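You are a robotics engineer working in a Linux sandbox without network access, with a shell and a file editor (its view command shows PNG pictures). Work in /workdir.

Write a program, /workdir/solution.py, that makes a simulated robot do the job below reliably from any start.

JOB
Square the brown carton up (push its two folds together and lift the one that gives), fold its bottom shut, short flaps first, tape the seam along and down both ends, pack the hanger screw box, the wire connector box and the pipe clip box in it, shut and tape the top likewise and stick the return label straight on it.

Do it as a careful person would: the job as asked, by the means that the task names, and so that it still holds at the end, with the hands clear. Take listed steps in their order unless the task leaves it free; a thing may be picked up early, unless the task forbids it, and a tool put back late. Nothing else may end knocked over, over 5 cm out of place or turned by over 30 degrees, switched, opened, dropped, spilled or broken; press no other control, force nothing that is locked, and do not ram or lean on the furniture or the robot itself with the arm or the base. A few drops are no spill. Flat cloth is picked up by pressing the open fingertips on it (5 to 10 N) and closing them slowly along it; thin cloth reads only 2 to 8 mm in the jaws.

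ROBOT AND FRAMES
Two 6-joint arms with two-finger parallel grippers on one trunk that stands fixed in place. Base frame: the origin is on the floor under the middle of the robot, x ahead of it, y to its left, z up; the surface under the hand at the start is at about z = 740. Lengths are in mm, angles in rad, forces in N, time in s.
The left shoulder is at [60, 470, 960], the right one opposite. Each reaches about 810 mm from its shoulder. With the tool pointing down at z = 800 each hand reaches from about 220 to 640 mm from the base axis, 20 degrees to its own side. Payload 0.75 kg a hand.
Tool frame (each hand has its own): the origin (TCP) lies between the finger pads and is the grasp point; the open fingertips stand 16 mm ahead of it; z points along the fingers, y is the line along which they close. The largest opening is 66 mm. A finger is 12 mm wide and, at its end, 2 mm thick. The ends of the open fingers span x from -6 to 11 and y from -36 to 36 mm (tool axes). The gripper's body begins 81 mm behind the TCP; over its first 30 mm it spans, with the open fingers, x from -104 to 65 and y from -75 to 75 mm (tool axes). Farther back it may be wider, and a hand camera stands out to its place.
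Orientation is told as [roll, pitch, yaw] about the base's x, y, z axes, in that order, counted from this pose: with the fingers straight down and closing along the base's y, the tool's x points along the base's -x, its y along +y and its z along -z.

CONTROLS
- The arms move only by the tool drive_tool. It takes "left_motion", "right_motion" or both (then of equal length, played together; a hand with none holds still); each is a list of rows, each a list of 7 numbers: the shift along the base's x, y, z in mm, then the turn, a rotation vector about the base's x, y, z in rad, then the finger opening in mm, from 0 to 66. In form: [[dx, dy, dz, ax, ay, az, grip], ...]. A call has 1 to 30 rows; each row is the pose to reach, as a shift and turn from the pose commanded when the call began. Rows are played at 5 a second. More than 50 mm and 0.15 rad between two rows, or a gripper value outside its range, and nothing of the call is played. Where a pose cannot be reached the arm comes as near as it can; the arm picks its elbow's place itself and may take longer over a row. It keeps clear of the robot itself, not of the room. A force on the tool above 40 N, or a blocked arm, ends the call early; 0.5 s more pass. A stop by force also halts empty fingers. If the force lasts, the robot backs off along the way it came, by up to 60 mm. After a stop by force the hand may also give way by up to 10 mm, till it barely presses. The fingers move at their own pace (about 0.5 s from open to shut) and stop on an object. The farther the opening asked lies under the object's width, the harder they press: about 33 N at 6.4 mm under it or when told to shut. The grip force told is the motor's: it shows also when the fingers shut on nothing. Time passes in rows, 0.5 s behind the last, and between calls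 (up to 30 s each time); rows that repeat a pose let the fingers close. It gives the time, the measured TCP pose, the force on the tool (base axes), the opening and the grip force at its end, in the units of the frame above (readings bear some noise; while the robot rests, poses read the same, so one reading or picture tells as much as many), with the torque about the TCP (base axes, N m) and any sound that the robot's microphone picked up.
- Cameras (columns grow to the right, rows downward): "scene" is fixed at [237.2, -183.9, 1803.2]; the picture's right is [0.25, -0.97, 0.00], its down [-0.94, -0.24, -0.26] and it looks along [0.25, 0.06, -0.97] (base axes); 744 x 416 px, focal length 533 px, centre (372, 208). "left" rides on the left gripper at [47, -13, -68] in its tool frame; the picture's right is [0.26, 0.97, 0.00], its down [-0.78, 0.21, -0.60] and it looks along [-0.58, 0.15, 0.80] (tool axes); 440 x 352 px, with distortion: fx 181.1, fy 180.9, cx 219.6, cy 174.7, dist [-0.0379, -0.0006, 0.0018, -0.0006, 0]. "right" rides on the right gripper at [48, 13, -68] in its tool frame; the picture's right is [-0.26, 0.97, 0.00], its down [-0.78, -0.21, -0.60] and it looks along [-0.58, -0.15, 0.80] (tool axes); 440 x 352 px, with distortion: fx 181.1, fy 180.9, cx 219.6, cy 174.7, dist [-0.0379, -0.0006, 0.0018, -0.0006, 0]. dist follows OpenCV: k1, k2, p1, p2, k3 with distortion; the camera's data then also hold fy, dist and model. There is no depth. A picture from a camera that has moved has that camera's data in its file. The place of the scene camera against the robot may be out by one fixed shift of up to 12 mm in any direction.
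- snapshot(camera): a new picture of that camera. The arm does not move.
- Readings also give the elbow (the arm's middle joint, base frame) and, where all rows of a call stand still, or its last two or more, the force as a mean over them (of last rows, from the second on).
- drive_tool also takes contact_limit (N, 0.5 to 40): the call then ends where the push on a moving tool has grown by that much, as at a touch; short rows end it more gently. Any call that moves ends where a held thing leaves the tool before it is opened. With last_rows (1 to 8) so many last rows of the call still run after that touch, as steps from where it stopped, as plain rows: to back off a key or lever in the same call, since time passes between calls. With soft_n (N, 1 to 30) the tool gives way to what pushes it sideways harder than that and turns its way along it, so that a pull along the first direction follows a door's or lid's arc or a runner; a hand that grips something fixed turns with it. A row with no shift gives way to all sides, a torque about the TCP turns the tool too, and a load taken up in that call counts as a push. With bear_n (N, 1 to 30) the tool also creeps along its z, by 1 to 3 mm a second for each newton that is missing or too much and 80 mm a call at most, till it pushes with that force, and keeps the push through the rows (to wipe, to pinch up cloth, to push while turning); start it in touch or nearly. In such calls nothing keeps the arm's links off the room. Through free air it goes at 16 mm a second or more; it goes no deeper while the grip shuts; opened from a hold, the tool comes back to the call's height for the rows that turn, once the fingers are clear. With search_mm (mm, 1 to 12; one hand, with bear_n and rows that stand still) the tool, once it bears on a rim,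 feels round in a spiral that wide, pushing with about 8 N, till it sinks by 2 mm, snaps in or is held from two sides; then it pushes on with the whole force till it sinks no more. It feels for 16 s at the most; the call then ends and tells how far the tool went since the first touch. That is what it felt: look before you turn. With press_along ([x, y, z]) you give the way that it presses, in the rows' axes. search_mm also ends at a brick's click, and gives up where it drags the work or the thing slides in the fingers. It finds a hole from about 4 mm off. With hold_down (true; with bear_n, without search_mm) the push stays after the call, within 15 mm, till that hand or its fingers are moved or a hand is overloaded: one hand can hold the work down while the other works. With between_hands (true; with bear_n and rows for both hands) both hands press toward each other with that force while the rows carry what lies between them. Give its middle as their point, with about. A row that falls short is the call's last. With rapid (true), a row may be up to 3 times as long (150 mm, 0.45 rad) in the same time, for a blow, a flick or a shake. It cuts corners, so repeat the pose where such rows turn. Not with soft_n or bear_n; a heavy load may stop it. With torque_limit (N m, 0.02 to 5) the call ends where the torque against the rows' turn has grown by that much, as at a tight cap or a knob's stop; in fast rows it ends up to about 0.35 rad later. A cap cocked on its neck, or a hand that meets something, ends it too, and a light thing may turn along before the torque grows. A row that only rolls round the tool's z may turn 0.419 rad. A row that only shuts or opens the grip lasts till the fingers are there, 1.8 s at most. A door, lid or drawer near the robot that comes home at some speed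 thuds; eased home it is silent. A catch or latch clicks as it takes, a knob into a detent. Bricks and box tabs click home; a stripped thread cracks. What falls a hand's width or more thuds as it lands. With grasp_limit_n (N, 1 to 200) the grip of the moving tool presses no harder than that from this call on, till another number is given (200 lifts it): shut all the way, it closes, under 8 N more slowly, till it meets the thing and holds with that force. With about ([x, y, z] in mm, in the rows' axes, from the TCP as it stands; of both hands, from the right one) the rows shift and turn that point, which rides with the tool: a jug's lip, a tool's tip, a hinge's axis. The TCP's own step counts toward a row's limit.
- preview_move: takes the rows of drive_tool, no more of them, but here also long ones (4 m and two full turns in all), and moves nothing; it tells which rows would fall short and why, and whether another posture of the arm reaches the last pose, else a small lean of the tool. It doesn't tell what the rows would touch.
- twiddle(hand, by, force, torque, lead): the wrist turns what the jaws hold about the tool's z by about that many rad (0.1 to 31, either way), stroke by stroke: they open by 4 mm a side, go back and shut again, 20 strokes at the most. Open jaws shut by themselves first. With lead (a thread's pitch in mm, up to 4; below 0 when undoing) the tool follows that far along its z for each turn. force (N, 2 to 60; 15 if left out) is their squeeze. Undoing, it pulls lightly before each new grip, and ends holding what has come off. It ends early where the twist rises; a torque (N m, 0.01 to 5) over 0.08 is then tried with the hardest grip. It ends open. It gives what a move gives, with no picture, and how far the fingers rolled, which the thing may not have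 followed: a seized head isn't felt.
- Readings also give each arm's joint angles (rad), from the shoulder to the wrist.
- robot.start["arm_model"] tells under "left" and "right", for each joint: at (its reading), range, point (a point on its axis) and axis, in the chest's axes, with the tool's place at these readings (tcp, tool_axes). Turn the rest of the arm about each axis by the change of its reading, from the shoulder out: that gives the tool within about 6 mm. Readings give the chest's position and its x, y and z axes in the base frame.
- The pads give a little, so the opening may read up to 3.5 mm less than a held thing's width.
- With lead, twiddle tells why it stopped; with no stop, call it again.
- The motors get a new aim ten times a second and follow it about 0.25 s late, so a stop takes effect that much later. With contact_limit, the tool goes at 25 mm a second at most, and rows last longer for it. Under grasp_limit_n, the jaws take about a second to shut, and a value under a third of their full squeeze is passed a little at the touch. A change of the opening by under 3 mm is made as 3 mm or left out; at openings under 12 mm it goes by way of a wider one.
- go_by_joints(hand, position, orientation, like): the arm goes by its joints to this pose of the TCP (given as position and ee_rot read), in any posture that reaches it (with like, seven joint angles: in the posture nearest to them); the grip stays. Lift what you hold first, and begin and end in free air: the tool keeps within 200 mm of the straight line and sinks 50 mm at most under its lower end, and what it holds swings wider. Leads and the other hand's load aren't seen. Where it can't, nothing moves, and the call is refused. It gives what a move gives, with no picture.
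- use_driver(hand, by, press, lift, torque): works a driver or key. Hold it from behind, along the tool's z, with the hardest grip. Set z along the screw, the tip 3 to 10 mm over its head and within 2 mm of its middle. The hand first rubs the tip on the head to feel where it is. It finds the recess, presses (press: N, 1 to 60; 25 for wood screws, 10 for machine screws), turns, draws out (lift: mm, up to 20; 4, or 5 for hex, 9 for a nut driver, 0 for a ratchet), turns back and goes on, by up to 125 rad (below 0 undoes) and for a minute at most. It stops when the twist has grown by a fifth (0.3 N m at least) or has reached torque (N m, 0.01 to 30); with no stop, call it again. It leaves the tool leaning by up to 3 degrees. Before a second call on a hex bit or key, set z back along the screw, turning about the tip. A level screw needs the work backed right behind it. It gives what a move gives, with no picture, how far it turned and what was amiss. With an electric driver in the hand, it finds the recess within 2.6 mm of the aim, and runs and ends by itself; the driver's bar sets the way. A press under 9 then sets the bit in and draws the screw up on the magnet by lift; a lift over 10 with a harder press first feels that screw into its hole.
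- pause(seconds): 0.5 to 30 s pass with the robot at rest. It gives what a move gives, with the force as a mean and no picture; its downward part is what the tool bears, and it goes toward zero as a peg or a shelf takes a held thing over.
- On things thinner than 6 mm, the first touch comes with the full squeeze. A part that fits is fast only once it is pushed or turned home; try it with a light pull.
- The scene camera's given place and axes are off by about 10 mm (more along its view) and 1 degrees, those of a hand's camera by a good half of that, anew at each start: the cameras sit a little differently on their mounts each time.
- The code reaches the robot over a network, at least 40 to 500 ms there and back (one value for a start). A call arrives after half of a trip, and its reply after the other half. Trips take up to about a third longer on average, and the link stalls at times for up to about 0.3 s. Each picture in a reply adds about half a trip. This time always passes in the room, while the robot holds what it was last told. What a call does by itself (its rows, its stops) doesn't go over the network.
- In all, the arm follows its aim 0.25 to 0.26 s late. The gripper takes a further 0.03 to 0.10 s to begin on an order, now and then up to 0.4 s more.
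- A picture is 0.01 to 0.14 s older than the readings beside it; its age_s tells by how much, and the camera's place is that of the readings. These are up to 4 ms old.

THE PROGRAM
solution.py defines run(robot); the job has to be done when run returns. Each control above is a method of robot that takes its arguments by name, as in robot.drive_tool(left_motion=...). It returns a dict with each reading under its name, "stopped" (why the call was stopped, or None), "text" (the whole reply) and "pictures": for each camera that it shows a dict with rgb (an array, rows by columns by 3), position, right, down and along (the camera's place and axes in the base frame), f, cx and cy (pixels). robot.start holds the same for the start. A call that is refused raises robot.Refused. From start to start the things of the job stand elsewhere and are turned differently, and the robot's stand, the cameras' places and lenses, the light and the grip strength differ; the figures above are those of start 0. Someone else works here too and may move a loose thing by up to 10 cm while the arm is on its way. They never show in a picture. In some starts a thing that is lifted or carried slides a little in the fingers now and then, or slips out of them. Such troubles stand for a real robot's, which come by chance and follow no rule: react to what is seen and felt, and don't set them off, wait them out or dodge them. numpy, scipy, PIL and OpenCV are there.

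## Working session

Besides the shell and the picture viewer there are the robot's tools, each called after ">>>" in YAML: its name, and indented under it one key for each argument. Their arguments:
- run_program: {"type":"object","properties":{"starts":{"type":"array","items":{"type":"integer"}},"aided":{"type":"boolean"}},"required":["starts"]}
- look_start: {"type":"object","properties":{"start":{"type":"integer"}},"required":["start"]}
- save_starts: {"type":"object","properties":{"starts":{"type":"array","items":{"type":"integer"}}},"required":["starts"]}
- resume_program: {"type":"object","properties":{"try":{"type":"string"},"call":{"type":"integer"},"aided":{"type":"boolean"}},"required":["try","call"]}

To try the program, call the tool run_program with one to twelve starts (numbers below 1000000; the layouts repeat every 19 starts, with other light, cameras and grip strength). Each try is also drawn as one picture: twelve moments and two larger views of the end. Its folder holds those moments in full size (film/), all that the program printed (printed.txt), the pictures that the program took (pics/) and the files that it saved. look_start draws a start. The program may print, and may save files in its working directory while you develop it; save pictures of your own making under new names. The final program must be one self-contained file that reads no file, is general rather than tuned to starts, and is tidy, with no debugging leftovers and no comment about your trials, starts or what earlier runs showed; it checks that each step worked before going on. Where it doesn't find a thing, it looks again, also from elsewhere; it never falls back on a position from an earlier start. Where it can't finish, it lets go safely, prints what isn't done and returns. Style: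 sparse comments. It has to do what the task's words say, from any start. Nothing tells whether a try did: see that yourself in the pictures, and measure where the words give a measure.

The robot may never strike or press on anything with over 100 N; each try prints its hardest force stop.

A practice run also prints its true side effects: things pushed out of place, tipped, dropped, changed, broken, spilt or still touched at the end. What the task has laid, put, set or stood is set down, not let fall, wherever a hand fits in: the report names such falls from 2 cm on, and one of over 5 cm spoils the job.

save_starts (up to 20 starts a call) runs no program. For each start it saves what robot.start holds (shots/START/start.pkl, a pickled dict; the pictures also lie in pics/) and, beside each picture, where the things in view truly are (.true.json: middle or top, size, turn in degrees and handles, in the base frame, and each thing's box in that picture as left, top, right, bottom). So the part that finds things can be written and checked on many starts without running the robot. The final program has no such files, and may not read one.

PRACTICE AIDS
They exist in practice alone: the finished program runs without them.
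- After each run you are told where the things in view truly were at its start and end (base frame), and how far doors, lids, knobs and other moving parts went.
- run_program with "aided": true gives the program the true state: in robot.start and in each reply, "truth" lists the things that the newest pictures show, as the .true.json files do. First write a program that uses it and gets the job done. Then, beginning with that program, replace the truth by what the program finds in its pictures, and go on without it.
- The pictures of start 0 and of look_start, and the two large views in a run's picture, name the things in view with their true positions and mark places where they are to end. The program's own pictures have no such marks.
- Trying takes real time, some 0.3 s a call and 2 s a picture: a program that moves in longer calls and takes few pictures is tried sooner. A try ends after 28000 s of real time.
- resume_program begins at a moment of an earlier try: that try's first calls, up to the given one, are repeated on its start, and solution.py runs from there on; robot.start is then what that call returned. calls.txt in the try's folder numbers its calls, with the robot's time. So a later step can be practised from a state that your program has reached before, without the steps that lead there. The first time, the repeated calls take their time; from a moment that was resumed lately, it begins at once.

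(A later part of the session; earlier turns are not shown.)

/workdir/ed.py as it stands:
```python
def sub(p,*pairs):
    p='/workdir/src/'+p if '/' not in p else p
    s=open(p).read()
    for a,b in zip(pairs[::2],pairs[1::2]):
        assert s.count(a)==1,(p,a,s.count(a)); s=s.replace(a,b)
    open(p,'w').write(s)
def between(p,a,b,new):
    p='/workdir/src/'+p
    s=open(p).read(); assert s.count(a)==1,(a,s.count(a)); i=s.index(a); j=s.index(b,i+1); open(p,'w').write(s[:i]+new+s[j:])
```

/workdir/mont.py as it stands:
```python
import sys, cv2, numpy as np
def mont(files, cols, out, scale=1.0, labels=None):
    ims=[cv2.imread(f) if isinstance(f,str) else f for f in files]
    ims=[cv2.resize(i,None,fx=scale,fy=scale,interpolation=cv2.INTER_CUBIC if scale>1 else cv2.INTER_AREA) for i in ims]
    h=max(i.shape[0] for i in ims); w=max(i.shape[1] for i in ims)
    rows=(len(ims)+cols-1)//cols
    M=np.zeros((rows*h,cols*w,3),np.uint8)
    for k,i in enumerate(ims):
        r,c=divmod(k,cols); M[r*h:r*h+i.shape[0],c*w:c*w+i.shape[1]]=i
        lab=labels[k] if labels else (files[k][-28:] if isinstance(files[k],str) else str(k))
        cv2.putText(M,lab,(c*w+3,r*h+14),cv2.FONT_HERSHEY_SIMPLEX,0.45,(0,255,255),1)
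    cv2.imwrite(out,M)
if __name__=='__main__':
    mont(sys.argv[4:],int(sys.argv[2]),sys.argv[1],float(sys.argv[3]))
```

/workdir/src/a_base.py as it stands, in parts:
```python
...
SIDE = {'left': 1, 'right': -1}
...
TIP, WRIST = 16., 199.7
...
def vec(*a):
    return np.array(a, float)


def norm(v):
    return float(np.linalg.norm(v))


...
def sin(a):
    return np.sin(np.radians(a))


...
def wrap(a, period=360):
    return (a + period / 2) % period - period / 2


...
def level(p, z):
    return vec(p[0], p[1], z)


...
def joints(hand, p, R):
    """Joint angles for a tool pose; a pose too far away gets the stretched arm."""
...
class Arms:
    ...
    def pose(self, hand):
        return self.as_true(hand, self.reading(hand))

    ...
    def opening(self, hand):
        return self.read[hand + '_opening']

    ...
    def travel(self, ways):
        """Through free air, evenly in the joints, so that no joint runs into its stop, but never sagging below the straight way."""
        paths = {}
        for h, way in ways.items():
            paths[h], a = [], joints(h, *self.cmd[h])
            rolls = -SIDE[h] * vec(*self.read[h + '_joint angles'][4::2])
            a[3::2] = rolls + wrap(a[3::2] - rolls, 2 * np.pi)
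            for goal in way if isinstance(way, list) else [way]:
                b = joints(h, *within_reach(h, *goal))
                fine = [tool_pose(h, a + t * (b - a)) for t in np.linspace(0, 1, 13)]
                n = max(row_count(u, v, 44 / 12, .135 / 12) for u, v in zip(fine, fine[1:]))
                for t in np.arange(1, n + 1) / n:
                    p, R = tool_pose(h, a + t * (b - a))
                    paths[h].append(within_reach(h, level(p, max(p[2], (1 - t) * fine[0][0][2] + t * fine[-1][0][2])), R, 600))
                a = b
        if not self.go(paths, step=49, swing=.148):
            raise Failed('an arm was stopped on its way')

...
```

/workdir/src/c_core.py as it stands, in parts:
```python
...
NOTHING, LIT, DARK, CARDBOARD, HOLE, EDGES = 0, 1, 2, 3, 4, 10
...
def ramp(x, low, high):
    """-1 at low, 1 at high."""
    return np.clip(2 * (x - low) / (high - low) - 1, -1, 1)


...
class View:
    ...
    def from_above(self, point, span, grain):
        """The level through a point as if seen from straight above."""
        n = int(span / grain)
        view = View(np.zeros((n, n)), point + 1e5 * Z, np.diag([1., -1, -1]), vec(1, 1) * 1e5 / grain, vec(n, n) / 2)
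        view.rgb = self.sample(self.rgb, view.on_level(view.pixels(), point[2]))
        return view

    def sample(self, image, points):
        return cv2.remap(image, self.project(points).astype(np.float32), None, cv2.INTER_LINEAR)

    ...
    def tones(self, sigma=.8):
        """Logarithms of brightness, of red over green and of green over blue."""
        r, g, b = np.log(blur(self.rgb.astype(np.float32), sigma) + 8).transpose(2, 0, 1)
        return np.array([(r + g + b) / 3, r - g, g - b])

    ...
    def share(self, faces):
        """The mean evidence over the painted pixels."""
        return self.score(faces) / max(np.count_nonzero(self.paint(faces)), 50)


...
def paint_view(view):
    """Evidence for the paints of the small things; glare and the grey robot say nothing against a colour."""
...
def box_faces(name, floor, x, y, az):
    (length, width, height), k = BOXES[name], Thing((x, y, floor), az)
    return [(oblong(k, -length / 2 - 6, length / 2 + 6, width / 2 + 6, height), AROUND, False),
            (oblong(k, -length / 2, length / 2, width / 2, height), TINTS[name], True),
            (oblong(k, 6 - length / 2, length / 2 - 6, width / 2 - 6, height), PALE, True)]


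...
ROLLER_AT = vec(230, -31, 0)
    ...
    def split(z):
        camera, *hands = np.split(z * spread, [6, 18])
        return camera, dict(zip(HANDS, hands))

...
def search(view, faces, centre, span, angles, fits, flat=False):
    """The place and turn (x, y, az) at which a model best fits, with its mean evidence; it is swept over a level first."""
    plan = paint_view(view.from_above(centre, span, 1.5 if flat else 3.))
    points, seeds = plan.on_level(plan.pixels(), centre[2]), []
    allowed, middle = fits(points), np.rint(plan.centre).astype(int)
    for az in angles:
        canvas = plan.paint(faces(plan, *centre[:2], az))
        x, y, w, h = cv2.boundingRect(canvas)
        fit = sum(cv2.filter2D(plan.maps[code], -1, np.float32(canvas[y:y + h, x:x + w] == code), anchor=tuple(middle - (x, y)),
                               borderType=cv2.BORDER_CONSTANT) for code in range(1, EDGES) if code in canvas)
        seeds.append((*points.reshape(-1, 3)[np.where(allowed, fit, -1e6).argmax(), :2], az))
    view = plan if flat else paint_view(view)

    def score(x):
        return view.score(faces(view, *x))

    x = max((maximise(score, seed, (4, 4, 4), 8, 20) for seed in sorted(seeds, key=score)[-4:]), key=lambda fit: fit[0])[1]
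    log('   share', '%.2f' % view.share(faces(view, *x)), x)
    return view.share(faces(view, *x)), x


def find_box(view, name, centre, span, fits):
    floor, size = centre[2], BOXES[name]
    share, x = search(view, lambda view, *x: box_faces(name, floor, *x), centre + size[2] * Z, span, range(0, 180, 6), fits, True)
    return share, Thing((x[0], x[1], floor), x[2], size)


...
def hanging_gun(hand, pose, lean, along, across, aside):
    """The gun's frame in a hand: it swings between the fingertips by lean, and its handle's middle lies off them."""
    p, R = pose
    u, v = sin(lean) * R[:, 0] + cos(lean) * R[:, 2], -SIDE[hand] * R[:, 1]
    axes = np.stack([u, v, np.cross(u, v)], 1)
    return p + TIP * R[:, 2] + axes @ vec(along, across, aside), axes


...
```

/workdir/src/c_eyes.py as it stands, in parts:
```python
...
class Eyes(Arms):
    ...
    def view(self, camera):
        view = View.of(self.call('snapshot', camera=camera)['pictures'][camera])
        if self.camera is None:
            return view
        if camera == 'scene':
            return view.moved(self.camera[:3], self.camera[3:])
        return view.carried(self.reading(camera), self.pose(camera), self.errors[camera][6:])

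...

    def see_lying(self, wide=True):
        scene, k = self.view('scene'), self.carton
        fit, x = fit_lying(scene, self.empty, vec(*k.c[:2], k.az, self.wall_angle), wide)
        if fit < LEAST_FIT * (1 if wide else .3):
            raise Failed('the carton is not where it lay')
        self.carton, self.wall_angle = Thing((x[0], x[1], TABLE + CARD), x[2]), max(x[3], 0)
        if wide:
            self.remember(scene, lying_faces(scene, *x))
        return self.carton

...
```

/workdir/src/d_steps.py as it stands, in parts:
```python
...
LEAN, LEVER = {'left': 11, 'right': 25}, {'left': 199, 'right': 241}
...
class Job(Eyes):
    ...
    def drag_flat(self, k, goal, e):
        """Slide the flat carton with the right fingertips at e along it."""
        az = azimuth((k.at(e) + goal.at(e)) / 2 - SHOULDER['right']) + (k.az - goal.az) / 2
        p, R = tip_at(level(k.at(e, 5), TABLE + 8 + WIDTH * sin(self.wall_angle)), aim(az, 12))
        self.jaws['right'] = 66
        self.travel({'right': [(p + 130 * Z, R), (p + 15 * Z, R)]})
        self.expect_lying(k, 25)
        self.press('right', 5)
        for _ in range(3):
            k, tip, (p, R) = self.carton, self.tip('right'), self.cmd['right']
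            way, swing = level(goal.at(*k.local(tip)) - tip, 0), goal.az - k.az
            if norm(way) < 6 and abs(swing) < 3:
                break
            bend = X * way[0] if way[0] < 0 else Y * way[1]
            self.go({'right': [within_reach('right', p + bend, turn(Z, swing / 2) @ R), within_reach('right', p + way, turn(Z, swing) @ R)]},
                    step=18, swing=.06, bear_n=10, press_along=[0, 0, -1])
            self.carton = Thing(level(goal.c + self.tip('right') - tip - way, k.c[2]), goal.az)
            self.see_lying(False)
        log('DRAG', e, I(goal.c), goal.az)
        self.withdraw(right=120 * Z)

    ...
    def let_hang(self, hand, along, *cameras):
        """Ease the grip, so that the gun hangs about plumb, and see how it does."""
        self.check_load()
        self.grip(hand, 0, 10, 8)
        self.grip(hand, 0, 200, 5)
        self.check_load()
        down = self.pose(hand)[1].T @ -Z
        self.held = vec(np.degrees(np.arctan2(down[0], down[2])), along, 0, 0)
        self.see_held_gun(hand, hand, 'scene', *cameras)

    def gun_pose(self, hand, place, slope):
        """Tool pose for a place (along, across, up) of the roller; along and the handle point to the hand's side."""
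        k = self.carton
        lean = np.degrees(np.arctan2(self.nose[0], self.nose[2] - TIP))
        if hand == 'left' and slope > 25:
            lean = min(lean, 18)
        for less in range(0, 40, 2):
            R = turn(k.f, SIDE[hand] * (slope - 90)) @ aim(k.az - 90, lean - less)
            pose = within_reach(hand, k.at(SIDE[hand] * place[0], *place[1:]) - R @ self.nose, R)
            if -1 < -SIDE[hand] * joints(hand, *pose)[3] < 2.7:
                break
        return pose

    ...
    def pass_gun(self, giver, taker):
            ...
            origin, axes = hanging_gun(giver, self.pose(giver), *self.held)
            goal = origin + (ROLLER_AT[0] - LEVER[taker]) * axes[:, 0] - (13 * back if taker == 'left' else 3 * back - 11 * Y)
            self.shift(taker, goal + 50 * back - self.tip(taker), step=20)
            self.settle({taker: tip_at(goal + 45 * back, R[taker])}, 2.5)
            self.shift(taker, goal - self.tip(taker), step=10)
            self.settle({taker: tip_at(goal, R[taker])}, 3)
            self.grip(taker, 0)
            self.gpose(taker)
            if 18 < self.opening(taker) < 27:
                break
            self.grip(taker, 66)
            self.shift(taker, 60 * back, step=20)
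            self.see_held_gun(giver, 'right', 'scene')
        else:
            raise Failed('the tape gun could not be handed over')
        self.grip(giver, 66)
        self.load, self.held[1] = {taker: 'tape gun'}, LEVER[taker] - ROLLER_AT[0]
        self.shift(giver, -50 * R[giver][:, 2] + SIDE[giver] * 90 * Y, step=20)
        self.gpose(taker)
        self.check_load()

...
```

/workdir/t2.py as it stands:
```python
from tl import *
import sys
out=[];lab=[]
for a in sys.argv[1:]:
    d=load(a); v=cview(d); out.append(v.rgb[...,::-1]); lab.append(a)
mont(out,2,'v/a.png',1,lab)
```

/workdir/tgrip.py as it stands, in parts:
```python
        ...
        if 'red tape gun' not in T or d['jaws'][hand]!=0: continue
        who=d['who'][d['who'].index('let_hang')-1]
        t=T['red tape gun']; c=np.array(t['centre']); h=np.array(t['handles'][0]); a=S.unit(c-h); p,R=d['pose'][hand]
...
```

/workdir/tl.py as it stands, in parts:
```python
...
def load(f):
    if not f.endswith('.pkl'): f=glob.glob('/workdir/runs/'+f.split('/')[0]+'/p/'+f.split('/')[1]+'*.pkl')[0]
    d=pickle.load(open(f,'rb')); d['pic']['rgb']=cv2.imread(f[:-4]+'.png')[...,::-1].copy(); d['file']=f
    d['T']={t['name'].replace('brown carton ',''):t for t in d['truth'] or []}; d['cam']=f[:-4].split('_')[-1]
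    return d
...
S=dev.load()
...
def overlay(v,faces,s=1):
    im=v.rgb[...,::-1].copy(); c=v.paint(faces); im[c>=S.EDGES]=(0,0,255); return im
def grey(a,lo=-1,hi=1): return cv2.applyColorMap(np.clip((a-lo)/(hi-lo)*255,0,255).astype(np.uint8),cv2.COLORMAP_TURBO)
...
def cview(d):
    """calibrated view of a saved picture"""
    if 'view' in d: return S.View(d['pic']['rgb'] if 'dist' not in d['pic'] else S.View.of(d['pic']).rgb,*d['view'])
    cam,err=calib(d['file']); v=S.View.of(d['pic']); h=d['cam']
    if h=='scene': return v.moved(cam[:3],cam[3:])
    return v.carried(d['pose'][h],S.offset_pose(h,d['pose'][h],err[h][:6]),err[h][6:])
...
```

```bash
cd /workdir; cat > /tmp/e1.py <<'EOF'
from ed import *
sub('a_base.py','''            rolls = -SIDE[h] * vec(*self.read[h + '_joint angles'][4::2])
            a[3::2] = rolls + wrap(a[3::2] - rolls, 2 * np.pi)
''','''            wrist = vec(*self.read[h + '_joint angles'][4:]) * (-SIDE[h], 1, -SIDE[h])
            a[3:] = wrist + min((wrap(q - wrist, 2 * np.pi) for q in (a[3:], a[3:] * (1, -1, 1) + (np.pi, 0, np.pi))), key=norm)
''')
sub('d_steps.py','''            if -1 < -SIDE[hand] * joints(hand, *pose)[3] < 2.7:
                break
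''','''            roll, bend = joints(hand, *pose)[3:5] * (-SIDE[hand], 1)
            if -1 < roll < 2.7 and (bend > .55 or bend * np.sin(roll) > .2):
                break
''','''vec(np.degrees(np.arctan2(down[0], down[2])), along, 0, 0)''','''vec(np.degrees(np.arctan2(down[0], down[2])), along, 0, 10 * SIDE[hand])''',
'''        for _ in range(3):
            origin, axes = hanging_gun(giver, self.pose(giver), *self.held)
            goal = origin + (ROLLER_AT[0] - LEVER[taker]) * axes[:, 0] - (13 * back if taker == 'left' else 3 * back - 11 * Y)
''','''        if giver == 'right':
            self.handle_seat = self.see_handle()
        deeper = 11
        for last in False, False, True:
            origin, axes = hanging_gun(giver, self.pose(giver), *self.held)
            goal = origin + (ROLLER_AT[0] - LEVER[taker]) * axes[:, 0] - (13 * back if taker == 'left' else 3 * back - deeper * Y)
''','''            if 18 < self.opening(taker) < 27:
                break
''','''            if 18 < self.opening(taker) < 27:
                short = self.see_handle() - self.handle_seat if taker == 'right' else 0
                log('   short', short)
                if short < 6 or last:
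                    break
                deeper += min(short, 12)
''')
sub('c_eyes.py','''    def see_lying(self, wide=True):''','''    def see_handle(self):
        return handle_distance(self.view('right'), self.pose('right'))

    def see_lying(self, wide=True):''')
open('src/c_core.py','a').write('''

def handle_distance(view, pose):
    """How far from the right hand's camera the gun hangs in the fingers, from the width of its handle."""
    p, R = pose
    _, red, yellow = view.tones()
    points = p + TIP * R[:, 2] + np.arange(-15, 16, 5)[:, None, None] * Z + np.arange(-35, 35, .25)[:, None] * R[:, 1]
    width = np.median((view.sample(np.minimum(ramp(red, .25, .5), ramp(yellow, .4, .2)), points) > 0).sum(1)) / 4
    return norm((view.eye - p - TIP * R[:, 2])[:2]) * 22 / max(width, 10)
''')
EOF
PYTHONPATH=.:$PYTHONPATH python3 /tmp/e1.py; sed -n 71,246p src/d_steps.py
```

```text
    def obstacles(self, *but):
        return [self.feeder, *gun_parts(self.gun)] + [box for name, box in self.boxes.items() if name not in but]

    # ---- boxes

    def box_grasp(self, hand, name, packing=False, box=None):
        """The most upright reachable grasp across a box that keeps clear of the other things, or the one for packing."""
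        box, others, best = box or self.boxes[name], self.obstacles(name), None
        tilts, leans, ahead = (0, 10, -10, 20, -20, 30, -30, 38, -38), (0, 6, -6, 12, -12), 0
        if packing:
            tilts, leans, ahead = [PACKING[name]['tilt']], [0], PACKING[name]['ahead']
        if packing or self.carton.c[2] == ON_BOTTOM:
            k = self.places['top']
            others.append(Thing(k.at(0, 15), k.az, (LENGTH + 8 + packing, WIDTH + 38 + packing, 190)))
        for half, tilt, lean in itertools.product((0, 180), tilts, leans):
            p = level(box.c + ahead * heading(box.az + half), TABLE + box.size[2] - GRIP_DEPTH)
            R = aim(box.az + half, tilt) @ turn(X, lean)
            if reaches(hand, p, R) and reaches(hand, p + 70 * Z, R):
                gap = hand_gap(p, R, others)
                cost = (abs(tilt) + 3 * abs(lean) + 4 * abs(joints(hand, p, R)[5]) + 8 * max(0, 4 - gap)
                        + max(0, stretch(hand, p, R) - 560))
                if (best is None or cost < best[0]) and gap > (0 if packing else -2):
                    best = cost, (p, R)

    def pick_box(self, hand, name, packing=0):
        """Lift a box; gives the height of the tool over its underside, or None if this hand cannot take it."""
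        for _ in range(5):
            self.jaws[hand] = 66
            grasp = self.box_grasp(hand, name, packing)
            if grasp is None:
                return None
            p, R = grasp
            self.travel({hand: [within_reach(hand, p + 170 * Z, R, 575), (p - 72 * R[:, 2], R)]})
            if not self.see_box(hand, name):
                continue
            grasp = self.box_grasp(hand, name, packing)
            if grasp is None or norm(grasp[0] - p) > 25 or norm(rotvec(grasp[1] @ R.T)) > .5:
                self.shift(hand, 100 * Z)
                continue
            p, R = grasp
            self.go({hand: (p + 28 * Z + self.cmd[hand][0] - self.pose(hand)[0], R)}, step=20)
            self.settle({hand: (p + 28 * Z, R)}, 1.5)
            if self.shift(hand, -28 * Z, step=10, contact_limit=18):
                self.settle({hand: (p, R)}, 4, 1)
                self.grip(hand, 0, 20, 5)
                height = self.pose(hand)[0][2] - TABLE
                if self.opening(hand) > BOXES[name][1] - 9 and self.lift(hand, 80) and self.holds(hand):
                    self.load[hand] = name
                    return height
                if self.holds(hand):
                    self.go({hand: (p, R)}, step=10)
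                self.grip(hand, 66)
            self.lift(hand, 100)

    def put_box(self, hand, name, place):
        size = BOXES[name]
        R = self.cmd[hand][1]
        turns = [turn(Z, wrap(place.az - self.boxes[name].az + half)) @ R for half in (0, 180)]
        p = level(place.c, TABLE + size[2] - GRIP_DEPTH)
        R = min(turns, key=lambda R: 9 * (not reaches(hand, p, R)) + abs(joints(hand, p, R)[5]) + max(0, stretch(hand, p, R) - 555) / 10)
        self.travel({hand: [within_reach(hand, level(self.cmd[hand][0], TABLE + 190), self.cmd[hand][1], 525),
                            within_reach(hand, p + 150 * Z, R, 570)]})
        self.go({hand: [within_reach(hand, p + up * Z, R, 590) for up in (90, 20)]}, step=25)
        self.settle({hand: (p + 14 * Z, R)}, 4, 1)
        self.shift(hand, (p[2] - 2 - self.pose(hand)[0][2]) * Z, step=7)
        self.check_load()
        self.grip(hand, 66)
        del self.load[hand]
        self.shift(hand, 60 * Z)
        self.lift(hand, 60)
        self.boxes[name] = Thing(level(place.c, TABLE), place.az, size)

    def free_spot(self, name, cost, awkward=lambda box: 0):
        """The cheapest place for a box with room for the fingers round it."""
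        edge, left_edge = self.edges
        spots = [Thing((x, y, TABLE), az, BOXES[name]) for x in np.arange(max(edge, 230) + 40, 640, 15)
                 for y in np.arange(left_edge - 42, -150, -15) for az in (0, 90)]
        best = None
        for score, box in sorted(((cost(box), box) for box in spots), key=lambda pair: pair[0]):
            if best and score > best[0]:
                break
            rim = box.outline()
            if rim[:, 0].min() > edge + 12 and rim[:, 1].max() < left_edge - 12:
                fingers = np.array([box.at(e, f) for e in (-25, 25) for f in (-48, 48)])
                score += 4 * max(0, 20 - min(t.distance(np.r_[rim, fingers]).min() for t in self.obstacles(name))) ** 2
                if best is None or score < best[0]:
                    score += awkward(box)
                if best is None or score < best[0]:
                    best = score, box
        return best[1]

    def work_gap(self, box):
        points = outlines([box])
        return min(zone_gaps(k.c[None], k.az, STAGES[stage]['free'], points)[0] for stage, k in self.places.items())

    def parking(self, box):
        lane = zone_gaps(self.places['top'].c[None], self.places['top'].az, [(0, 330, -70, 70, 0)], outlines([box]))[0]
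        far = max(0, norm(box.c[:2] - SHOULDER['left'][:2]) - 550)
        return max(0, 45 - self.work_gap(box)) ** 2 + .3 * norm(box.c[:2] - (470, 330)) + .2 * box.az + np.clip(20 - lane, 0, 60) + 2 * far

    def footprint(self):
        k = self.carton
        return Thing(k.at(-83), k.az, (408, 274, 9)) if k.c[2] < ON_BOTTOM else Thing(k.c, k.az, (LENGTH + 8, WIDTH + 8, 190))

    def shove(self, name):
        """Drag a hemmed-in box by its top to where the fingers fit round it."""
        box, others = self.boxes[name], self.obstacles(name) + [self.footprint()]
        least = min(8, min(t.distance(box.outline()).min() for t in others) - 1)
        ways = sorted(itertools.product(range(30, 160, 20), range(0, 360, 15)), key=lambda way: way[0] * (1 + abs(sin(way[1]))))
        for (distance, az), hand in itertools.product(ways, HANDS):
            way = distance * heading(box.az + az)
            places = [Thing(box.c + t * way, box.az, box.size) for t in (.3, .6, .8, 1)]
            rim = np.concatenate([place.outline() for place in places])
            if min(t.distance(rim).min() for t in others) < least or not self.on_table(places[-1].c - (60, -70, 0)):
                continue
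            poses = [tip_at(box.at(z=box.size[2]), aim(box.az + side, tilt)) for tilt in (0, 15, 30, -15) for side in (90, -90)]
            poses = [(p, R) for p, R in poses if all(reaches(hand, q, R, 580) and hand_gap(q, R, others) > 3 for q in (p, p + way))]
            if poses and all(self.box_grasp(hand, name, box=place) for place in places[2:]):
                break
        else:
            raise Failed(f'the {name} is hemmed in')
        p, R = poses[0]
        self.jaws[hand] = 44
        self.travel({hand: (p + 130 * Z, R)})
        self.land(hand, p + 12 * Z, R)
        self.press(hand, 4)
        for _ in range(2):
            self.shift(hand, level(p + way - self.pose(hand)[0], 0), step=12, bear_n=6, press_along=[0, 0, -1])
        self.withdraw(**{hand: 110 * Z})
        self.see_boxes(name)

    def park(self, name):
        """Stand a box where the left hand can pack it from, to the left of all work on the carton."""
        def handover(box):
            return max(norm(box.c[:2] - SHOULDER[h][:2]) for h in HANDS) + .2 * (90 - box.az) + 9 * max(0, gap - carton.distance(box.outline()).min())

        def awkward(box):
            grasp = self.box_grasp('left', name, 50, box)
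            return .5 * max(0, stretch('left', *grasp) - 560) ** 2 if grasp else 600

        carton = self.footprint()
        gap = 20 + carton.size[2] / 2.5
        if not any(self.box_grasp(h, name) for h in HANDS):
            self.shove(name)
        if not self.pick_box('left', name):
            self.home('left')
            if not self.pick_box('right', name):
                raise Failed(f'the {name} could not be picked up')
            self.put_box('right', name, self.free_spot(name, handover))
            self.home('right')
            if not self.pick_box('left', name):
                raise Failed(f'the {name} could not be picked up')
        self.put_box('left', name, self.free_spot(name, self.parking, awkward))

    def make_room(self):
        """Where the tape gun cramps the flat carton, it is slid aside until it is needed."""
        aside = Thing(self.gun.c - 90 * Y, self.gun.az, GUN)
        now, then = (plan_place(STAGES['square'], [self.feeder, *gun_parts(gun)], self.edges, self.carton)[0] for gun in (self.gun, aside))
        log('room', now, then)
        if now > then + 350 and not self.gun_place:
            self.gun_place = self.gun
            self.slide_gun(aside)
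            self.home('right')

    def clear_table(self):
        self.survey()
        self.make_room()
        self.places = {stage: plan_place(STAGES[stage], self.obstacles(*BOXES), self.edges, self.carton)[1] for stage in STAGES}
        for name in sorted(BOXES, key=lambda name: -self.boxes[name].c[1]):
            if self.work_gap(self.boxes[name]) < 30 or not self.box_grasp('left', name, 40):
                self.park(name)
        self.home('left')

    # ---- squaring
```

```bash
cd /workdir; n=$(grep -n "could not be picked" runs/134_start84/log.txt | head -1 | cut -d: -f1); grep -n "edges" runs/134_start84/log.txt | head -1; sed -n "$((n-42)),$((n))p" runs/134_start84/log.txt | cut -c1-170
```

```text
40:  edges (326,348) carton (446,-313,744) 101 label (523,-19,815) -9 gun (523,-716,740) 24 ['(374,156)', '(440,7)', '(385,-131)']
#127 R(299,-131,1038) lag(3,12,2) F(-6,-8,-3) g66
#129 R(264,-569,1093) lag(-5,-12,-3) F(6,-2,4) g66
   share 0.51 [364.9   2.8  90.6]
#130 L(363,4,839) lag(1,-6,5) F(0,-1,4) g66
   share 0.31 [316.8  13.3  89.8]
#132 L(363,5,919) lag(2,-1,23) F(1,-2,-4) g66
#133 L(293,471,1088) lag(-2,2,-0) F(6,-0,3) g66
   share 0.52 [515.6 289.5 177.4]
   share 0.55 [549.1 200.1  89.4]
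   share 0.30 [310.8 -41.3  63.9]
#135 L(273,-10,1033) lag(1,-3,9) F(-8,16,-8) g66
#137 L(291,468,1086) lag(2,5,2) F(6,-0,5) g66
   share 0.16 [401.1 343.   -0.1]
#138 R(300,-134,1039) lag(2,15,1) F(-6,-8,-4) g66
#140 R(264,-569,1092) lag(-6,-12,-3) F(7,-3,4) g66
   share 0.51 [365.4   2.7  90.5]
#141 L(363,4,838) lag(2,-6,6) F(1,-1,4) g66
   share 0.31 [317.5  13.5  89.8]
#143 L(363,4,919) lag(1,-1,23) F(-0,-0,-5) g66
#144 L(291,470,1086) lag(-0,3,2) F(6,0,3) g66
   share 0.52 [515.6 289.1 177.2]
   share 0.55 [549.3 200.3  89.7]
   share 0.29 [311.  -40.3  79.1]
#146 L(273,-10,1032) lag(1,-3,10) F(-8,16,-7) g66
#148 L(291,469,1085) lag(1,4,4) F(6,-1,5) g66
   share 0.16 [398.2 343.2 179.5]
#149 R(301,-133,1039) lag(0,14,1) F(-6,-8,-4) g66
#151 R(264,-571,1091) lag(-5,-9,-1) F(7,-2,4) g66
   share 0.51 [365.1   1.2  90.4]
#152 L(364,3,838) lag(1,-7,6) F(2,-1,3) g66
   share 0.32 [317.3  13.7  89.3]
#154 L(362,6,917) lag(3,-4,25) F(1,-3,-5) g66
#155 L(293,469,1087) lag(-2,4,1) F(6,-1,3) g66
   share 0.52 [515.6 289.2  -2.5]
   share 0.56 [549.5 200.   89.9]
   share 0.29 [311.1 -52.9  63.1]
#157 L(271,-15,1031) lag(-1,1,11) F(-8,16,-7) g66
#159 L(292,469,1086) lag(0,5,2) F(6,-0,4) g66
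   share 0.16 [399.7 340.4 180.2]
#160 R(297,-134,1040) lag(4,15,0) F(-6,-8,-4) g66
#162 R(265,-571,1093) lag(-6,-10,-3) F(7,-2,4) g66
   share 0.51 [365.5   2.7  90.2]
Trouble: the pipe clip box could not be picked up.
```

```bash
cd /workdir; ls runs/134_start84/p/01[2-4]*png; python3 t2.py 134_start84/0131 134_start84/0128 134_start84/0134 134_start84/0136;  n=$(grep -n "could not be picked" runs/134_start81/log.txt | head -1 | cut -d: -f1); sed -n "$((n-16)),$((n))p" runs/134_start81/log.txt | cut -c1-170; sed -n 236,248p src/c_core.py; grep -n "LEAST_BOX\|TINTS =" src/c_core.py
```

```text
runs/134_start84/p/0120_left.png
runs/134_start84/p/0123_scene.png
runs/134_start84/p/0125_left.png
runs/134_start84/p/0128_right.png
runs/134_start84/p/0131_left.png
runs/134_start84/p/0134_scene.png
runs/134_start84/p/0136_left.png
runs/134_start84/p/0139_right.png
runs/134_start84/p/0142_left.png
runs/134_start84/p/0145_scene.png
runs/134_start84/p/0147_left.png
#456 L(292,469,1089) lag(-4,-6,-2) F(6,-1,4) g66
   share 0.67 [465.5 389.8  -0.3]
   share 0.58 [569.4 313.6 180. ]
#458 L(567,312,838) lag(6,8,7) F(2,-0,4) g66
   share 0.21 [545.4 443.4 146.4]
#460 L(564,314,919) lag(4,-1,23) F(0,-0,-5) g66
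#461 L(294,468,1087) lag(-7,-5,-0) F(6,1,3) g66
   share 0.67 [465.5 389.8  -0.3]
   share 0.58 [569.4 313.6 180. ]
#463 L(568,314,839) lag(5,7,7) F(3,-1,4) g66
   share 0.22 [535.3 454.   45.4]
#465 L(566,315,917) lag(2,-1,25) F(2,-2,-6) g66
#466 L(292,471,1086) lag(-5,-7,1) F(7,-1,4) g66
   share 0.67 [465.5 389.8  -0.3]
   share 0.58 [569.4 313.6 180. ]
#468 L(291,471,1084) lag(-1,-1,6) F(6,-1,3) g66
Trouble: the pipe clip box could not be picked up.
def oblong(k, e0, e1, half, *heights):
    return np.array([(e, f, z) for z in heights for e, f in ((e0, -half), (e1, -half), (e1, half), (e0, half))]) @ k.axes + k.c


def box_faces(name, floor, x, y, az):
    (length, width, height), k = BOXES[name], Thing((x, y, floor), az)
    return [(oblong(k, -length / 2 - 6, length / 2 + 6, width / 2 + 6, height), AROUND, False),
            (oblong(k, -length / 2, length / 2, width / 2, height), TINTS[name], True),
            (oblong(k, 6 - length / 2, length / 2 - 6, width / 2 - 6, height), PALE, True)]


def label_faces(k):
    return [(oblong(k, -LABEL[0] / 2, LABEL[0] / 2, LABEL[1] / 2, 0), WHITE, True)]
5:LEAST_FIT, LEAST_BOX, SURE_BOX = 900, .24, .45
6:TINTS = dict(zip(BOXES, (TEAL, PURPLE, ORANGE)))
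```

View /workdir/v/a.png

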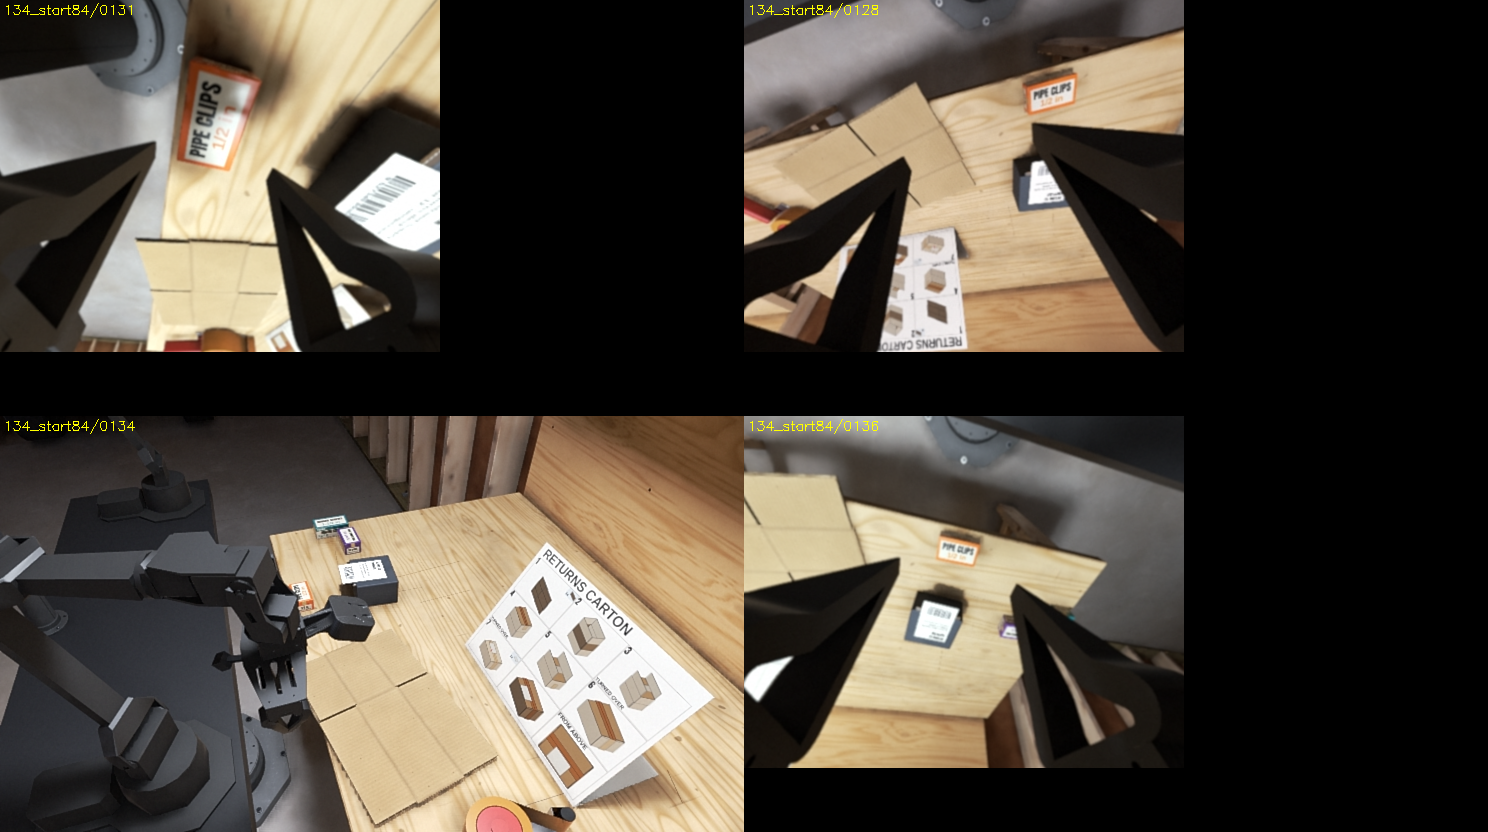

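```bash
cd /workdir; cat > /tmp/t1.py <<'EOF'
from tl import *
S.log=print
out=[]
for f in ('134_start84/0131','134_start81/0459','134_start84/0136'):
    d=load(f); v=cview(d); t=d['T']['pipe clip box']; c=np.array(t['centre']); print(c,t['yaw'],d['pose']['left'][0],v.eye)
    plan=S.paint_view(v.from_above(S.level(c,776),200,.7))
    faces=S.box_faces('pipe clip box',740,c[0],c[1],t['yaw']); print(plan.share(faces))
    out+=[overlay(plan,faces),grey(plan.maps[S.ORANGE]),grey(plan.maps[S.PALE]),grey(plan.maps[S.AROUND])]
mont(out,4,'v/a.png',1)
EOF
PYTHONPATH=.:$PYTHONPATH python3 /tmp/t1.py; sed -n 1,34p src/c_core.py
```

```text
[367.   7. 758.] 90.0 [363.1   4.2 838.7] [352.1  59.6 910.4]
0.056616714426162666
[573. 320. 758.] 180.0 [567.2 312.4 838.5] [525.8 307.3 908.8]
0.0928866299715909
[367.   7. 758.] 90.0 [ 272.7   -9.9 1032.8] [ 218.3  -22.8 1104.8]
0.020607508392847747
# ---------------------------------------------------------------- pictures

NOTHING, LIT, DARK, CARDBOARD, HOLE, EDGES = 0, 1, 2, 3, 4, 10
WHITE, PALE, AROUND, GREY, TEAL, PURPLE, ORANGE, RED, AMBER = range(1, 10)
LEAST_FIT, LEAST_BOX, SURE_BOX = 900, .24, .45
TINTS = dict(zip(BOXES, (TEAL, PURPLE, ORANGE)))


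def blur(image, sigma):
    return cv2.GaussianBlur(image, (0, 0), sigma)


def ramp(x, low, high):
    """-1 at low, 1 at high."""
    return np.clip(2 * (x - low) / (high - low) - 1, -1, 1)


def disc(radius):
    return cv2.getStructuringElement(cv2.MORPH_ELLIPSE, (2 * radius + 1,) * 2)


def steps(tones):
    """The contrast across a line through each pixel, for eight directions."""
    layers, (y, x), maps = np.dstack([tones[0], 1.5 * tones[1], tones[2]]), np.mgrid[-6:7, -6:7], []
    for a in np.arange(8) * 22.5:
        along, across = x * cos(a) + y * sin(a), y * cos(a) - x * sin(a)
        kernel = across * np.exp(-(along / 3) ** 2 / 2 - (across / .8) ** 2 / 2)
        maps.append(np.linalg.norm(cv2.filter2D(layers, -1, kernel / abs(kernel).sum() * 2), axis=2))
    return np.maximum(np.array(maps) - np.mean(maps, 0), 0)


def edge_maps(contrast, faint):
    return np.array([blur(step / (step + faint), .7) for step in contrast]) - .12
```

View /workdir/v/a.png

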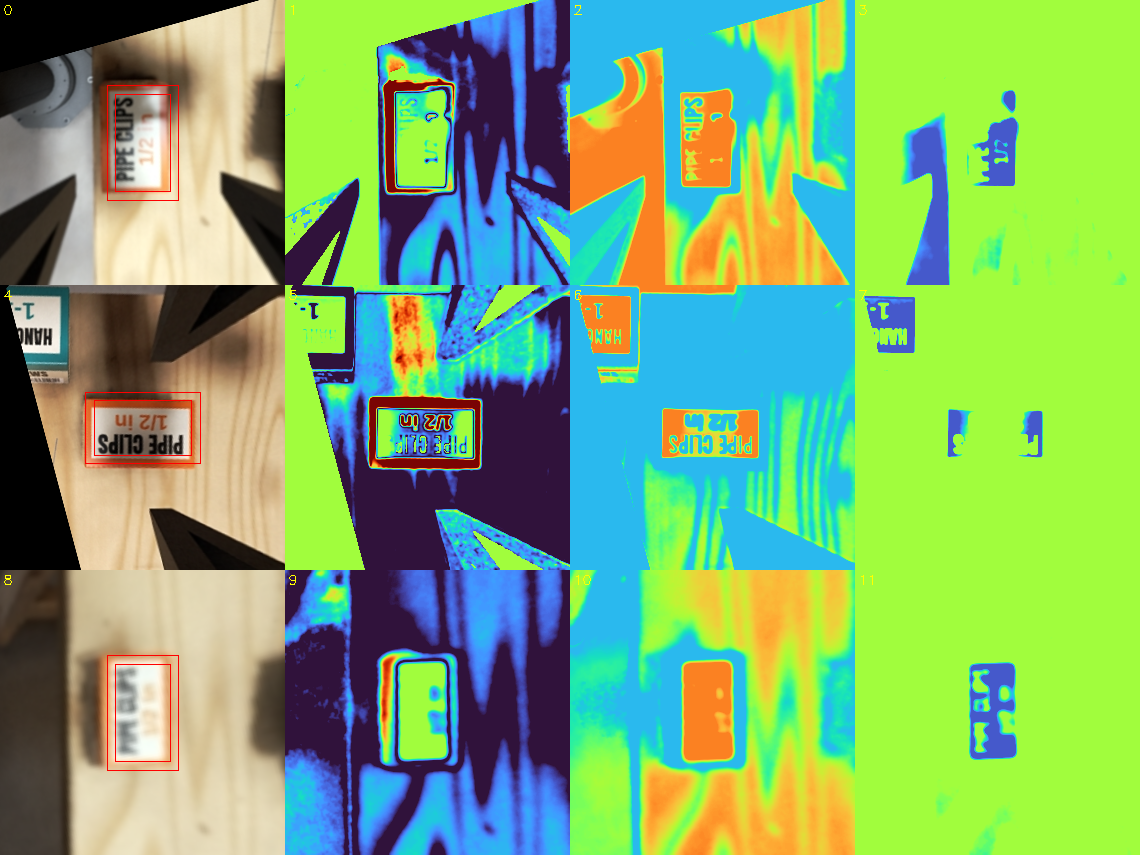

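```bash
cd /workdir; cat > tbox.py <<'EOF'
from tl import *
import sys
S.log=lambda *a:0
cv2.setNumThreads(1)
for run in sorted(sum((glob.glob(f'/workdir/runs/{r}') for r in sys.argv[1:]),[])):
    txt=run.split('/')[-1]; n=0; last=None
    for f in sorted(glob.glob(run+'/p/*.pkl')):
        d=pickle.load(open(f,'rb'))
        if 'see_box' not in d['who'] or 'see_boxes' in d['who']: continue
        d=load(f); v=cview(d); p=d['pose'][d['cam']][0]
        if last is not None and S.norm(p-last)<8: continue
        last=p
        bs=[(S.norm(np.array(t['centre'])[:2]-p[:2]),k) for k,t in d['T'].items() if k in S.BOXES]
        if not bs: continue
        name=min(bs)[1]; c=np.array(d['T'][name]['centre']); t0=time.time()
        r=[(S.find_box(v,name,S.level(c,740+dz),300,lambda p:p[...,0]>0),dz) for dz in (-18,-12,-6,0,6,12)]
        b=max(r,key=lambda x:x[0][0]); z=r[3]
        txt+=f" {d['cam'][0]}{name[0]} {z[0][0]:.2f}/{S.norm((z[0][1].c-c)[:2]):.0f}>{b[1]}:{b[0][0]:.2f}/{S.norm((b[0][1].c-c)[:2]):.0f} |"
        n+=1
        if n>6: break
    print(txt,flush=True)
print(time.time()-t0)
EOF
(python3 tbox.py '134_start7*' 134_start80 134_start81 > /tmp/o1 2>&1 & python3 tbox.py '134_start8[2-7]' > /tmp/o2 2>&1; wait); cat /tmp/o1 /tmp/o2 | cut -c1-220
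```

```text
134_start76 lh 0.53/7>0:0.53/7 | lw 0.58/7>0:0.58/7 | lp 0.42/5>-6:0.43/8 | lw 0.63/8>0:0.63/8 | lp 0.26/126>-12:0.41/18 | lp 0.51/8>0:0.51/8 | lh 0.65/8>0:0.65/8 |
134_start77 lp 0.42/1>0:0.42/1 | lp 0.42/1>0:0.42/1 | lh 0.47/1>-6:0.50/2 |
134_start78 lw 0.58/10>-6:0.59/11 | lp 0.43/10>0:0.43/10 | lh 0.53/7>-6:0.57/8 | lw 0.67/11>0:0.67/11 | lp 0.54/12>0:0.54/12 | lh 0.68/10>0:0.68/10 |
134_start79 lh 0.58/2>-6:0.60/5 | lh 0.59/2>-6:0.59/3 | lw 0.61/1>0:0.61/1 | rp 0.51/1>0:0.51/1 | lp 0.48/1>6:0.48/1 | lw 0.69/2>0:0.69/2 | lp 0.50/3>0:0.50/3 |
134_start80 lh 0.59/3>0:0.59/3 | lp 0.47/6>0:0.47/6 | rw 0.56/4>0:0.56/4 | lw 0.60/2>0:0.60/2 | lw 0.63/3>0:0.63/3 | lp 0.55/4>0:0.55/4 | lh 0.66/6>0:0.66/6 |
134_start81 lh 0.58/3>-6:0.58/4 | lp 0.43/5>0:0.43/5 | lw 0.57/3>0:0.57/3 | lp 0.21/121>-18:0.41/4 | lp 0.50/5>-6:0.51/3 | lp 0.23/119>-12:0.27/137 | lp 0.50/4>-6:0.51/4 |
1.4927620887756348
134_start82 lp 0.48/4>0:0.48/4 | lw 0.59/2>0:0.59/2 | lh 0.58/3>0:0.58/3 | lh 0.62/5>0:0.62/5 |
134_start83 lw 0.58/6>0:0.58/6 | lh 0.53/6>-6:0.57/4 | rp 0.45/4>0:0.45/4 | lp 0.45/5>0:0.45/5 | lw 0.67/5>0:0.67/5 | lp 0.49/4>0:0.49/4 | lh 0.67/5>0:0.67/5 |
134_start84 lh 0.51/7>-6:0.58/6 | lw 0.55/7>-6:0.59/5 | rp 0.48/3>-6:0.49/3 | lp 0.31/50>-18:0.33/51 | lw 0.51/6>-6:0.53/5 | lp 0.31/50>-18:0.33/51 | lw 0.66/7>0:0.66/7 |
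134_start85 lw 0.63/8>0:0.63/8 | lw 0.63/8>0:0.63/8 | lh 0.59/7>0:0.59/7 | lp 0.57/6>0:0.57/6 | lp 0.58/7>0:0.58/7 | lw 0.68/7>0:0.68/7 | lp 0.59/7>0:0.59/7 |
134_start86 lw 0.52/3>0:0.52/3 | lh 0.57/4>0:0.57/4 | rp 0.50/7>0:0.50/7 | lp 0.55/4>0:0.55/4 | lw 0.67/5>0:0.67/5 | lp 0.42/3>6:0.42/6 | lh 0.66/4>0:0.66/4 |
134_start87 lh 0.66/9>0:0.66/9 | lw 0.57/10>0:0.57/10 | lp 0.54/11>-6:0.54/13 | lw 0.66/10>0:0.66/10 | lp 0.54/9>0:0.54/9 | lh 0.69/9>0:0.69/9 |
1.5919594764709473
```

```bash
cd /workdir; cat > /tmp/e1.py <<'EOF'
from ed import *
sub('c_core.py','''for code in range(1, EDGES) if code in canvas)''','''for code in range(1, EDGES + 8 * flat) if code in canvas)''')
EOF
PYTHONPATH=.:$PYTHONPATH python3 /tmp/e1.py; sed -i 's/for dz in (-18,-12,-6,0,6,12)\]/for dz in (-8,0)]/; s/z=r\[3\]/z=r[1]/; s/if n>6: break/if n>9: break/' tbox.py; (python3 tbox.py '134_start7*' 134_start80 134_start81 > /tmp/o1 2>&1 & python3 tbox.py '134_start8[2-7]' > /tmp/o2 2>&1; wait); cat /tmp/o1 /tmp/o2 | tr '|' '\n' | grep "p 0\|^[01]" | sed 's/134_start/\n/' | tr '\n' ' ' | cut -c1-2000
```

```text
 76 lh 0.53/7>0:0.53/7   lp 0.42/5>0:0.42/5   lp 0.36/10>-8:0.39/14   lp 0.51/8>0:0.51/8   77 lp 0.41/1>0:0.41/1   lp 0.42/1>0:0.42/1   78 lw 0.58/10>0:0.58/10   lp 0.43/10>0:0.43/10   lp 0.54/12>0:0.54/12   79 lh 0.58/2>0:0.58/2   rp 0.51/1>0:0.51/1   lp 0.48/1>0:0.48/1   lp 0.50/3>0:0.50/3   80 lh 0.59/3>0:0.59/3   lp 0.46/6>0:0.46/6   lp 0.56/4>0:0.56/4   81 lh 0.58/3>0:0.58/3   lp 0.43/5>0:0.43/5   lp 0.49/5>0:0.49/5   lp 0.50/5>0:0.50/5   lp 0.50/4>0:0.50/4   lp 0.50/4>0:0.50/4   lp 0.48/4>0:0.48/4   lp 0.50/5>0:0.50/5   lp 0.48/4>0:0.48/4  0.7160995006561279  82 lp 0.47/3>0:0.47/3   83 lw 0.58/6>0:0.58/6   rp 0.45/4>0:0.45/4   lp 0.46/5>0:0.46/5   lp 0.49/4>0:0.49/4   84 lh 0.51/7>-8:0.57/6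   rp 0.48/3>-8:0.49/4   lp 0.45/6>-8:0.45/4   lp 0.45/6>-8:0.45/5   lp 0.46/7>0:0.46/7   lp 0.44/6>-8:0.46/4   85 lw 0.63/7>0:0.63/7   lp 0.57/6>0:0.57/6   lp 0.58/7>0:0.58/7   lp 0.59/7>0:0.59/7   86 lw 0.52/3>0:0.52/3   rp 0.50/7>0:0.50/7   lp 0.55/4>0:0.55/4   lp 0.42/3>0:0.42/3   87 lh 0.66/9>0:0.66/9   lp 0.54/11>0:0.54/11   lp 0.54/9>0:0.54/9  0.7810051441192627 
```

```bash
cd /workdir; sed -i 's/ws,e=depth(v,hand,(p,R),d\[.held.\])/e=S.handle_distance(v,(p,R))/' tgrip.py; sed -i "s/        who=d\['who'\]\[d\['who'\].index('let_hang')-1\]/&\n        if who=='take_gun': continue/" tgrip.py; python3 tgrip.py 134 2>&1 | cut -c1-170; sed -n '/    def shut(self)/,/    def spread_flap/p' src/d_steps.py; sed -n '/    def steps(self)/,$p' src/d_steps.py; cat src/e_run.py; sed -n 1,16p src/d_steps.py
```

```text
134_start76 pas-7/66 put-10/64 pas-7/67 put-12/56
134_start77 pas-8/57 put17/64
134_start78 pas-5/64 put5/68 pas-4/65 put9/70
134_start79 pas-8/57 put-15/46 pas-10/52 put-5/55
134_start80 pas-11/61 put-14/59 pas-12/59 put-14/56
134_start81 pas-10/53 put-15/45 pas-10/50 put-12/47
134_start82 put9/69 put9/66 put2/50 put-12/8 put-14/9 put-15/22 put-14/31 put-14/37 put-13/48 put-12/48 put-11/55
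134_start83 put-8/68 pas-5/66 put-4/68 pas-7/63 put-5/67 pas-9/63 put-7/64
134_start84
134_start85 pas-14/60 put-13/61
134_start86 pas-9/45 put14/49
134_start87 pas-9/58 put-5/61 pas-8/60 put-6/62
65.65516891869014 12.558428874474131
    def shut(self):
        """Fold all flaps, the short ones first; the left hand ends across the seam."""
        k = self.carton
        packed = k.c[2] == ON_BOTTOM
        first, last = ('front', 'back') if packed else ('back', 'front')
        if self.flaps[first] < 40:
            if packed or min(self.flaps[h] for h in HANDS) < 88:
                self.fold_short()
                self.mark('long')
            if not packed:
                self.pinch_flap(last)
            self.swing_flap(first, -15 if packed else 68)
            self.sync('right')
            self.grip('right', 26 if packed else 66)
            self.shift('right', 65 * Z, step=20)
            self.see_standing(hidden=True)
            self.hold_flap(first)
            self.sync('left')
            self.shift('left', 130 * Z + 20 * k.e)
        else:
            self.hold_flap(first)
        self.swing_flap(last)
        self.straddle(-1 if packed else 1)
        if min(self.flaps.values()) < 76:
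            raise Failed('a long flap stands up')

    def seal(self):
        """Shut the upper flaps and tape them, or do what is missing of that."""
        if self.carton.c[2] == ON_BOTTOM and self.flaps['front'] < 40:
            self.flaps['right'] = min(self.flaps['right'], 55)
        self.line_up(*(FLAPS[2:] if min(self.flaps[h] for h in HANDS) > 82 else HANDS))
        bare = HANDS
        if min(self.flaps.values()) < 76:
            self.shut()
        else:
            bare = self.bare_halves()
            if 'right' in bare:
                self.hold_carton('left')
        if bare:
            self.mark('tape')
            self.tape(bare)
            self.mark('check')
            self.tapings += 1
            if self.bare_halves():
                if self.tapings < 4:
                    raise Failed('some of the seam is bare')
                print('Some of the seam may still be bare.')
        self.tapings = 0

    # ---- packing

    def spread_flap(self):
    def steps(self):
        return [('clear the table', self.clear_table), ('square the carton up', self.stand_up), ('shut and tape its bottom', self.seal),
                ('turn it over', self.turn_over), ('open its top', self.spread_flap),
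                *[(f'pack the {name}', self.pack_box, name) for name in PACKING],
                ('shut and tape its top', self.seal), ('stick the label on', self.stick_label)]
def run(robot):
    job = Job(robot)
    steps = job.steps()
    for i, (_, *step) in enumerate(steps):
        if not job.persist(*step):
            job.give_up()
            print('Not done: ' + '; '.join(words for words, *_ in steps[i:]) + '.')
            return
    print('The carton is packed, taped and labelled.')
# ---------------------------------------------------------------- the job

LEAN, LEVER = {'left': 11, 'right': 25}, {'left': 199, 'right': 241}
GRIP_DEPTH = 6
PACKING = {'wire connector box': dict(e=-55, slide=0, on=0, tilt=13, ahead=-22),
           'pipe clip box': dict(e=8, slide=34, on=0, tilt=8, ahead=0),
           'hanger screw box': dict(e=-45, slide=0, on=40, tilt=13, ahead=-13)}


class Job(Eyes):
    def __init__(self, robot):
        super().__init__(robot)
        self.load, self.gun_place, self.gun_lost = {}, None, False
        self.label_hold, self.label_laid = None, False
        self.tolerated = self.tapings = 0
```

```bash
cd /workdir; sed -i 's/points = p + TIP \* R\[:, 2\] + np.arange(-15, 16, 5)\[:, None, None\] \* Z/points = p + TIP * R[:, 2] - np.arange(5, 26, 5)[:, None, None] * Z/' src/c_core.py; python3 tgrip.py 124 134 2>&1 | grep pas | cut -c1-170
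```

```text
124_start38 pas-12/57 put-1/67 pas-11/58 put-4/64 put-17/65 put-17/59 put-18/63
124_start39 pas-9/61 put6/73 pas-8/66 put-4/66
124_start42 pas-14/56 put-7/63
124_start43 pas-8/59 put-5/58 pas-10/58 put-13/51 put-5/62
124_start44 pas-8/76 put-10/74 pas-9/76 put-10/78
124_start48 pas-11/64 put-6/67 pas-11/64 put-8/68
124_start49 pas-12/60 put-9/61 pas-10/63 put-2/68 put-17/65 put-16/62
124_start52 pas-3/71
124_start54 pas-12/73 put-13/69 pas-12/72 put-15/65
134_start76 pas-7/74 put-10/71 pas-7/75 put-12/70
134_start77 pas-8/63 put17/86
134_start78 pas-5/69 put5/79 pas-4/70 put9/83
134_start79 pas-8/57 put-15/46 pas-10/54 put-5/57
134_start80 pas-11/66 put-14/62 pas-12/64 put-14/60
134_start81 pas-10/55 put-15/48 pas-10/55 put-12/51
134_start83 put-8/70 pas-5/73 put-4/73 pas-7/69 put-5/72 pas-9/71 put-7/69
134_start85 pas-14/65 put-13/64
134_start86 pas-9/50 put14/72
134_start87 pas-9/67 put-5/71 pas-8/69 put-6/69
```

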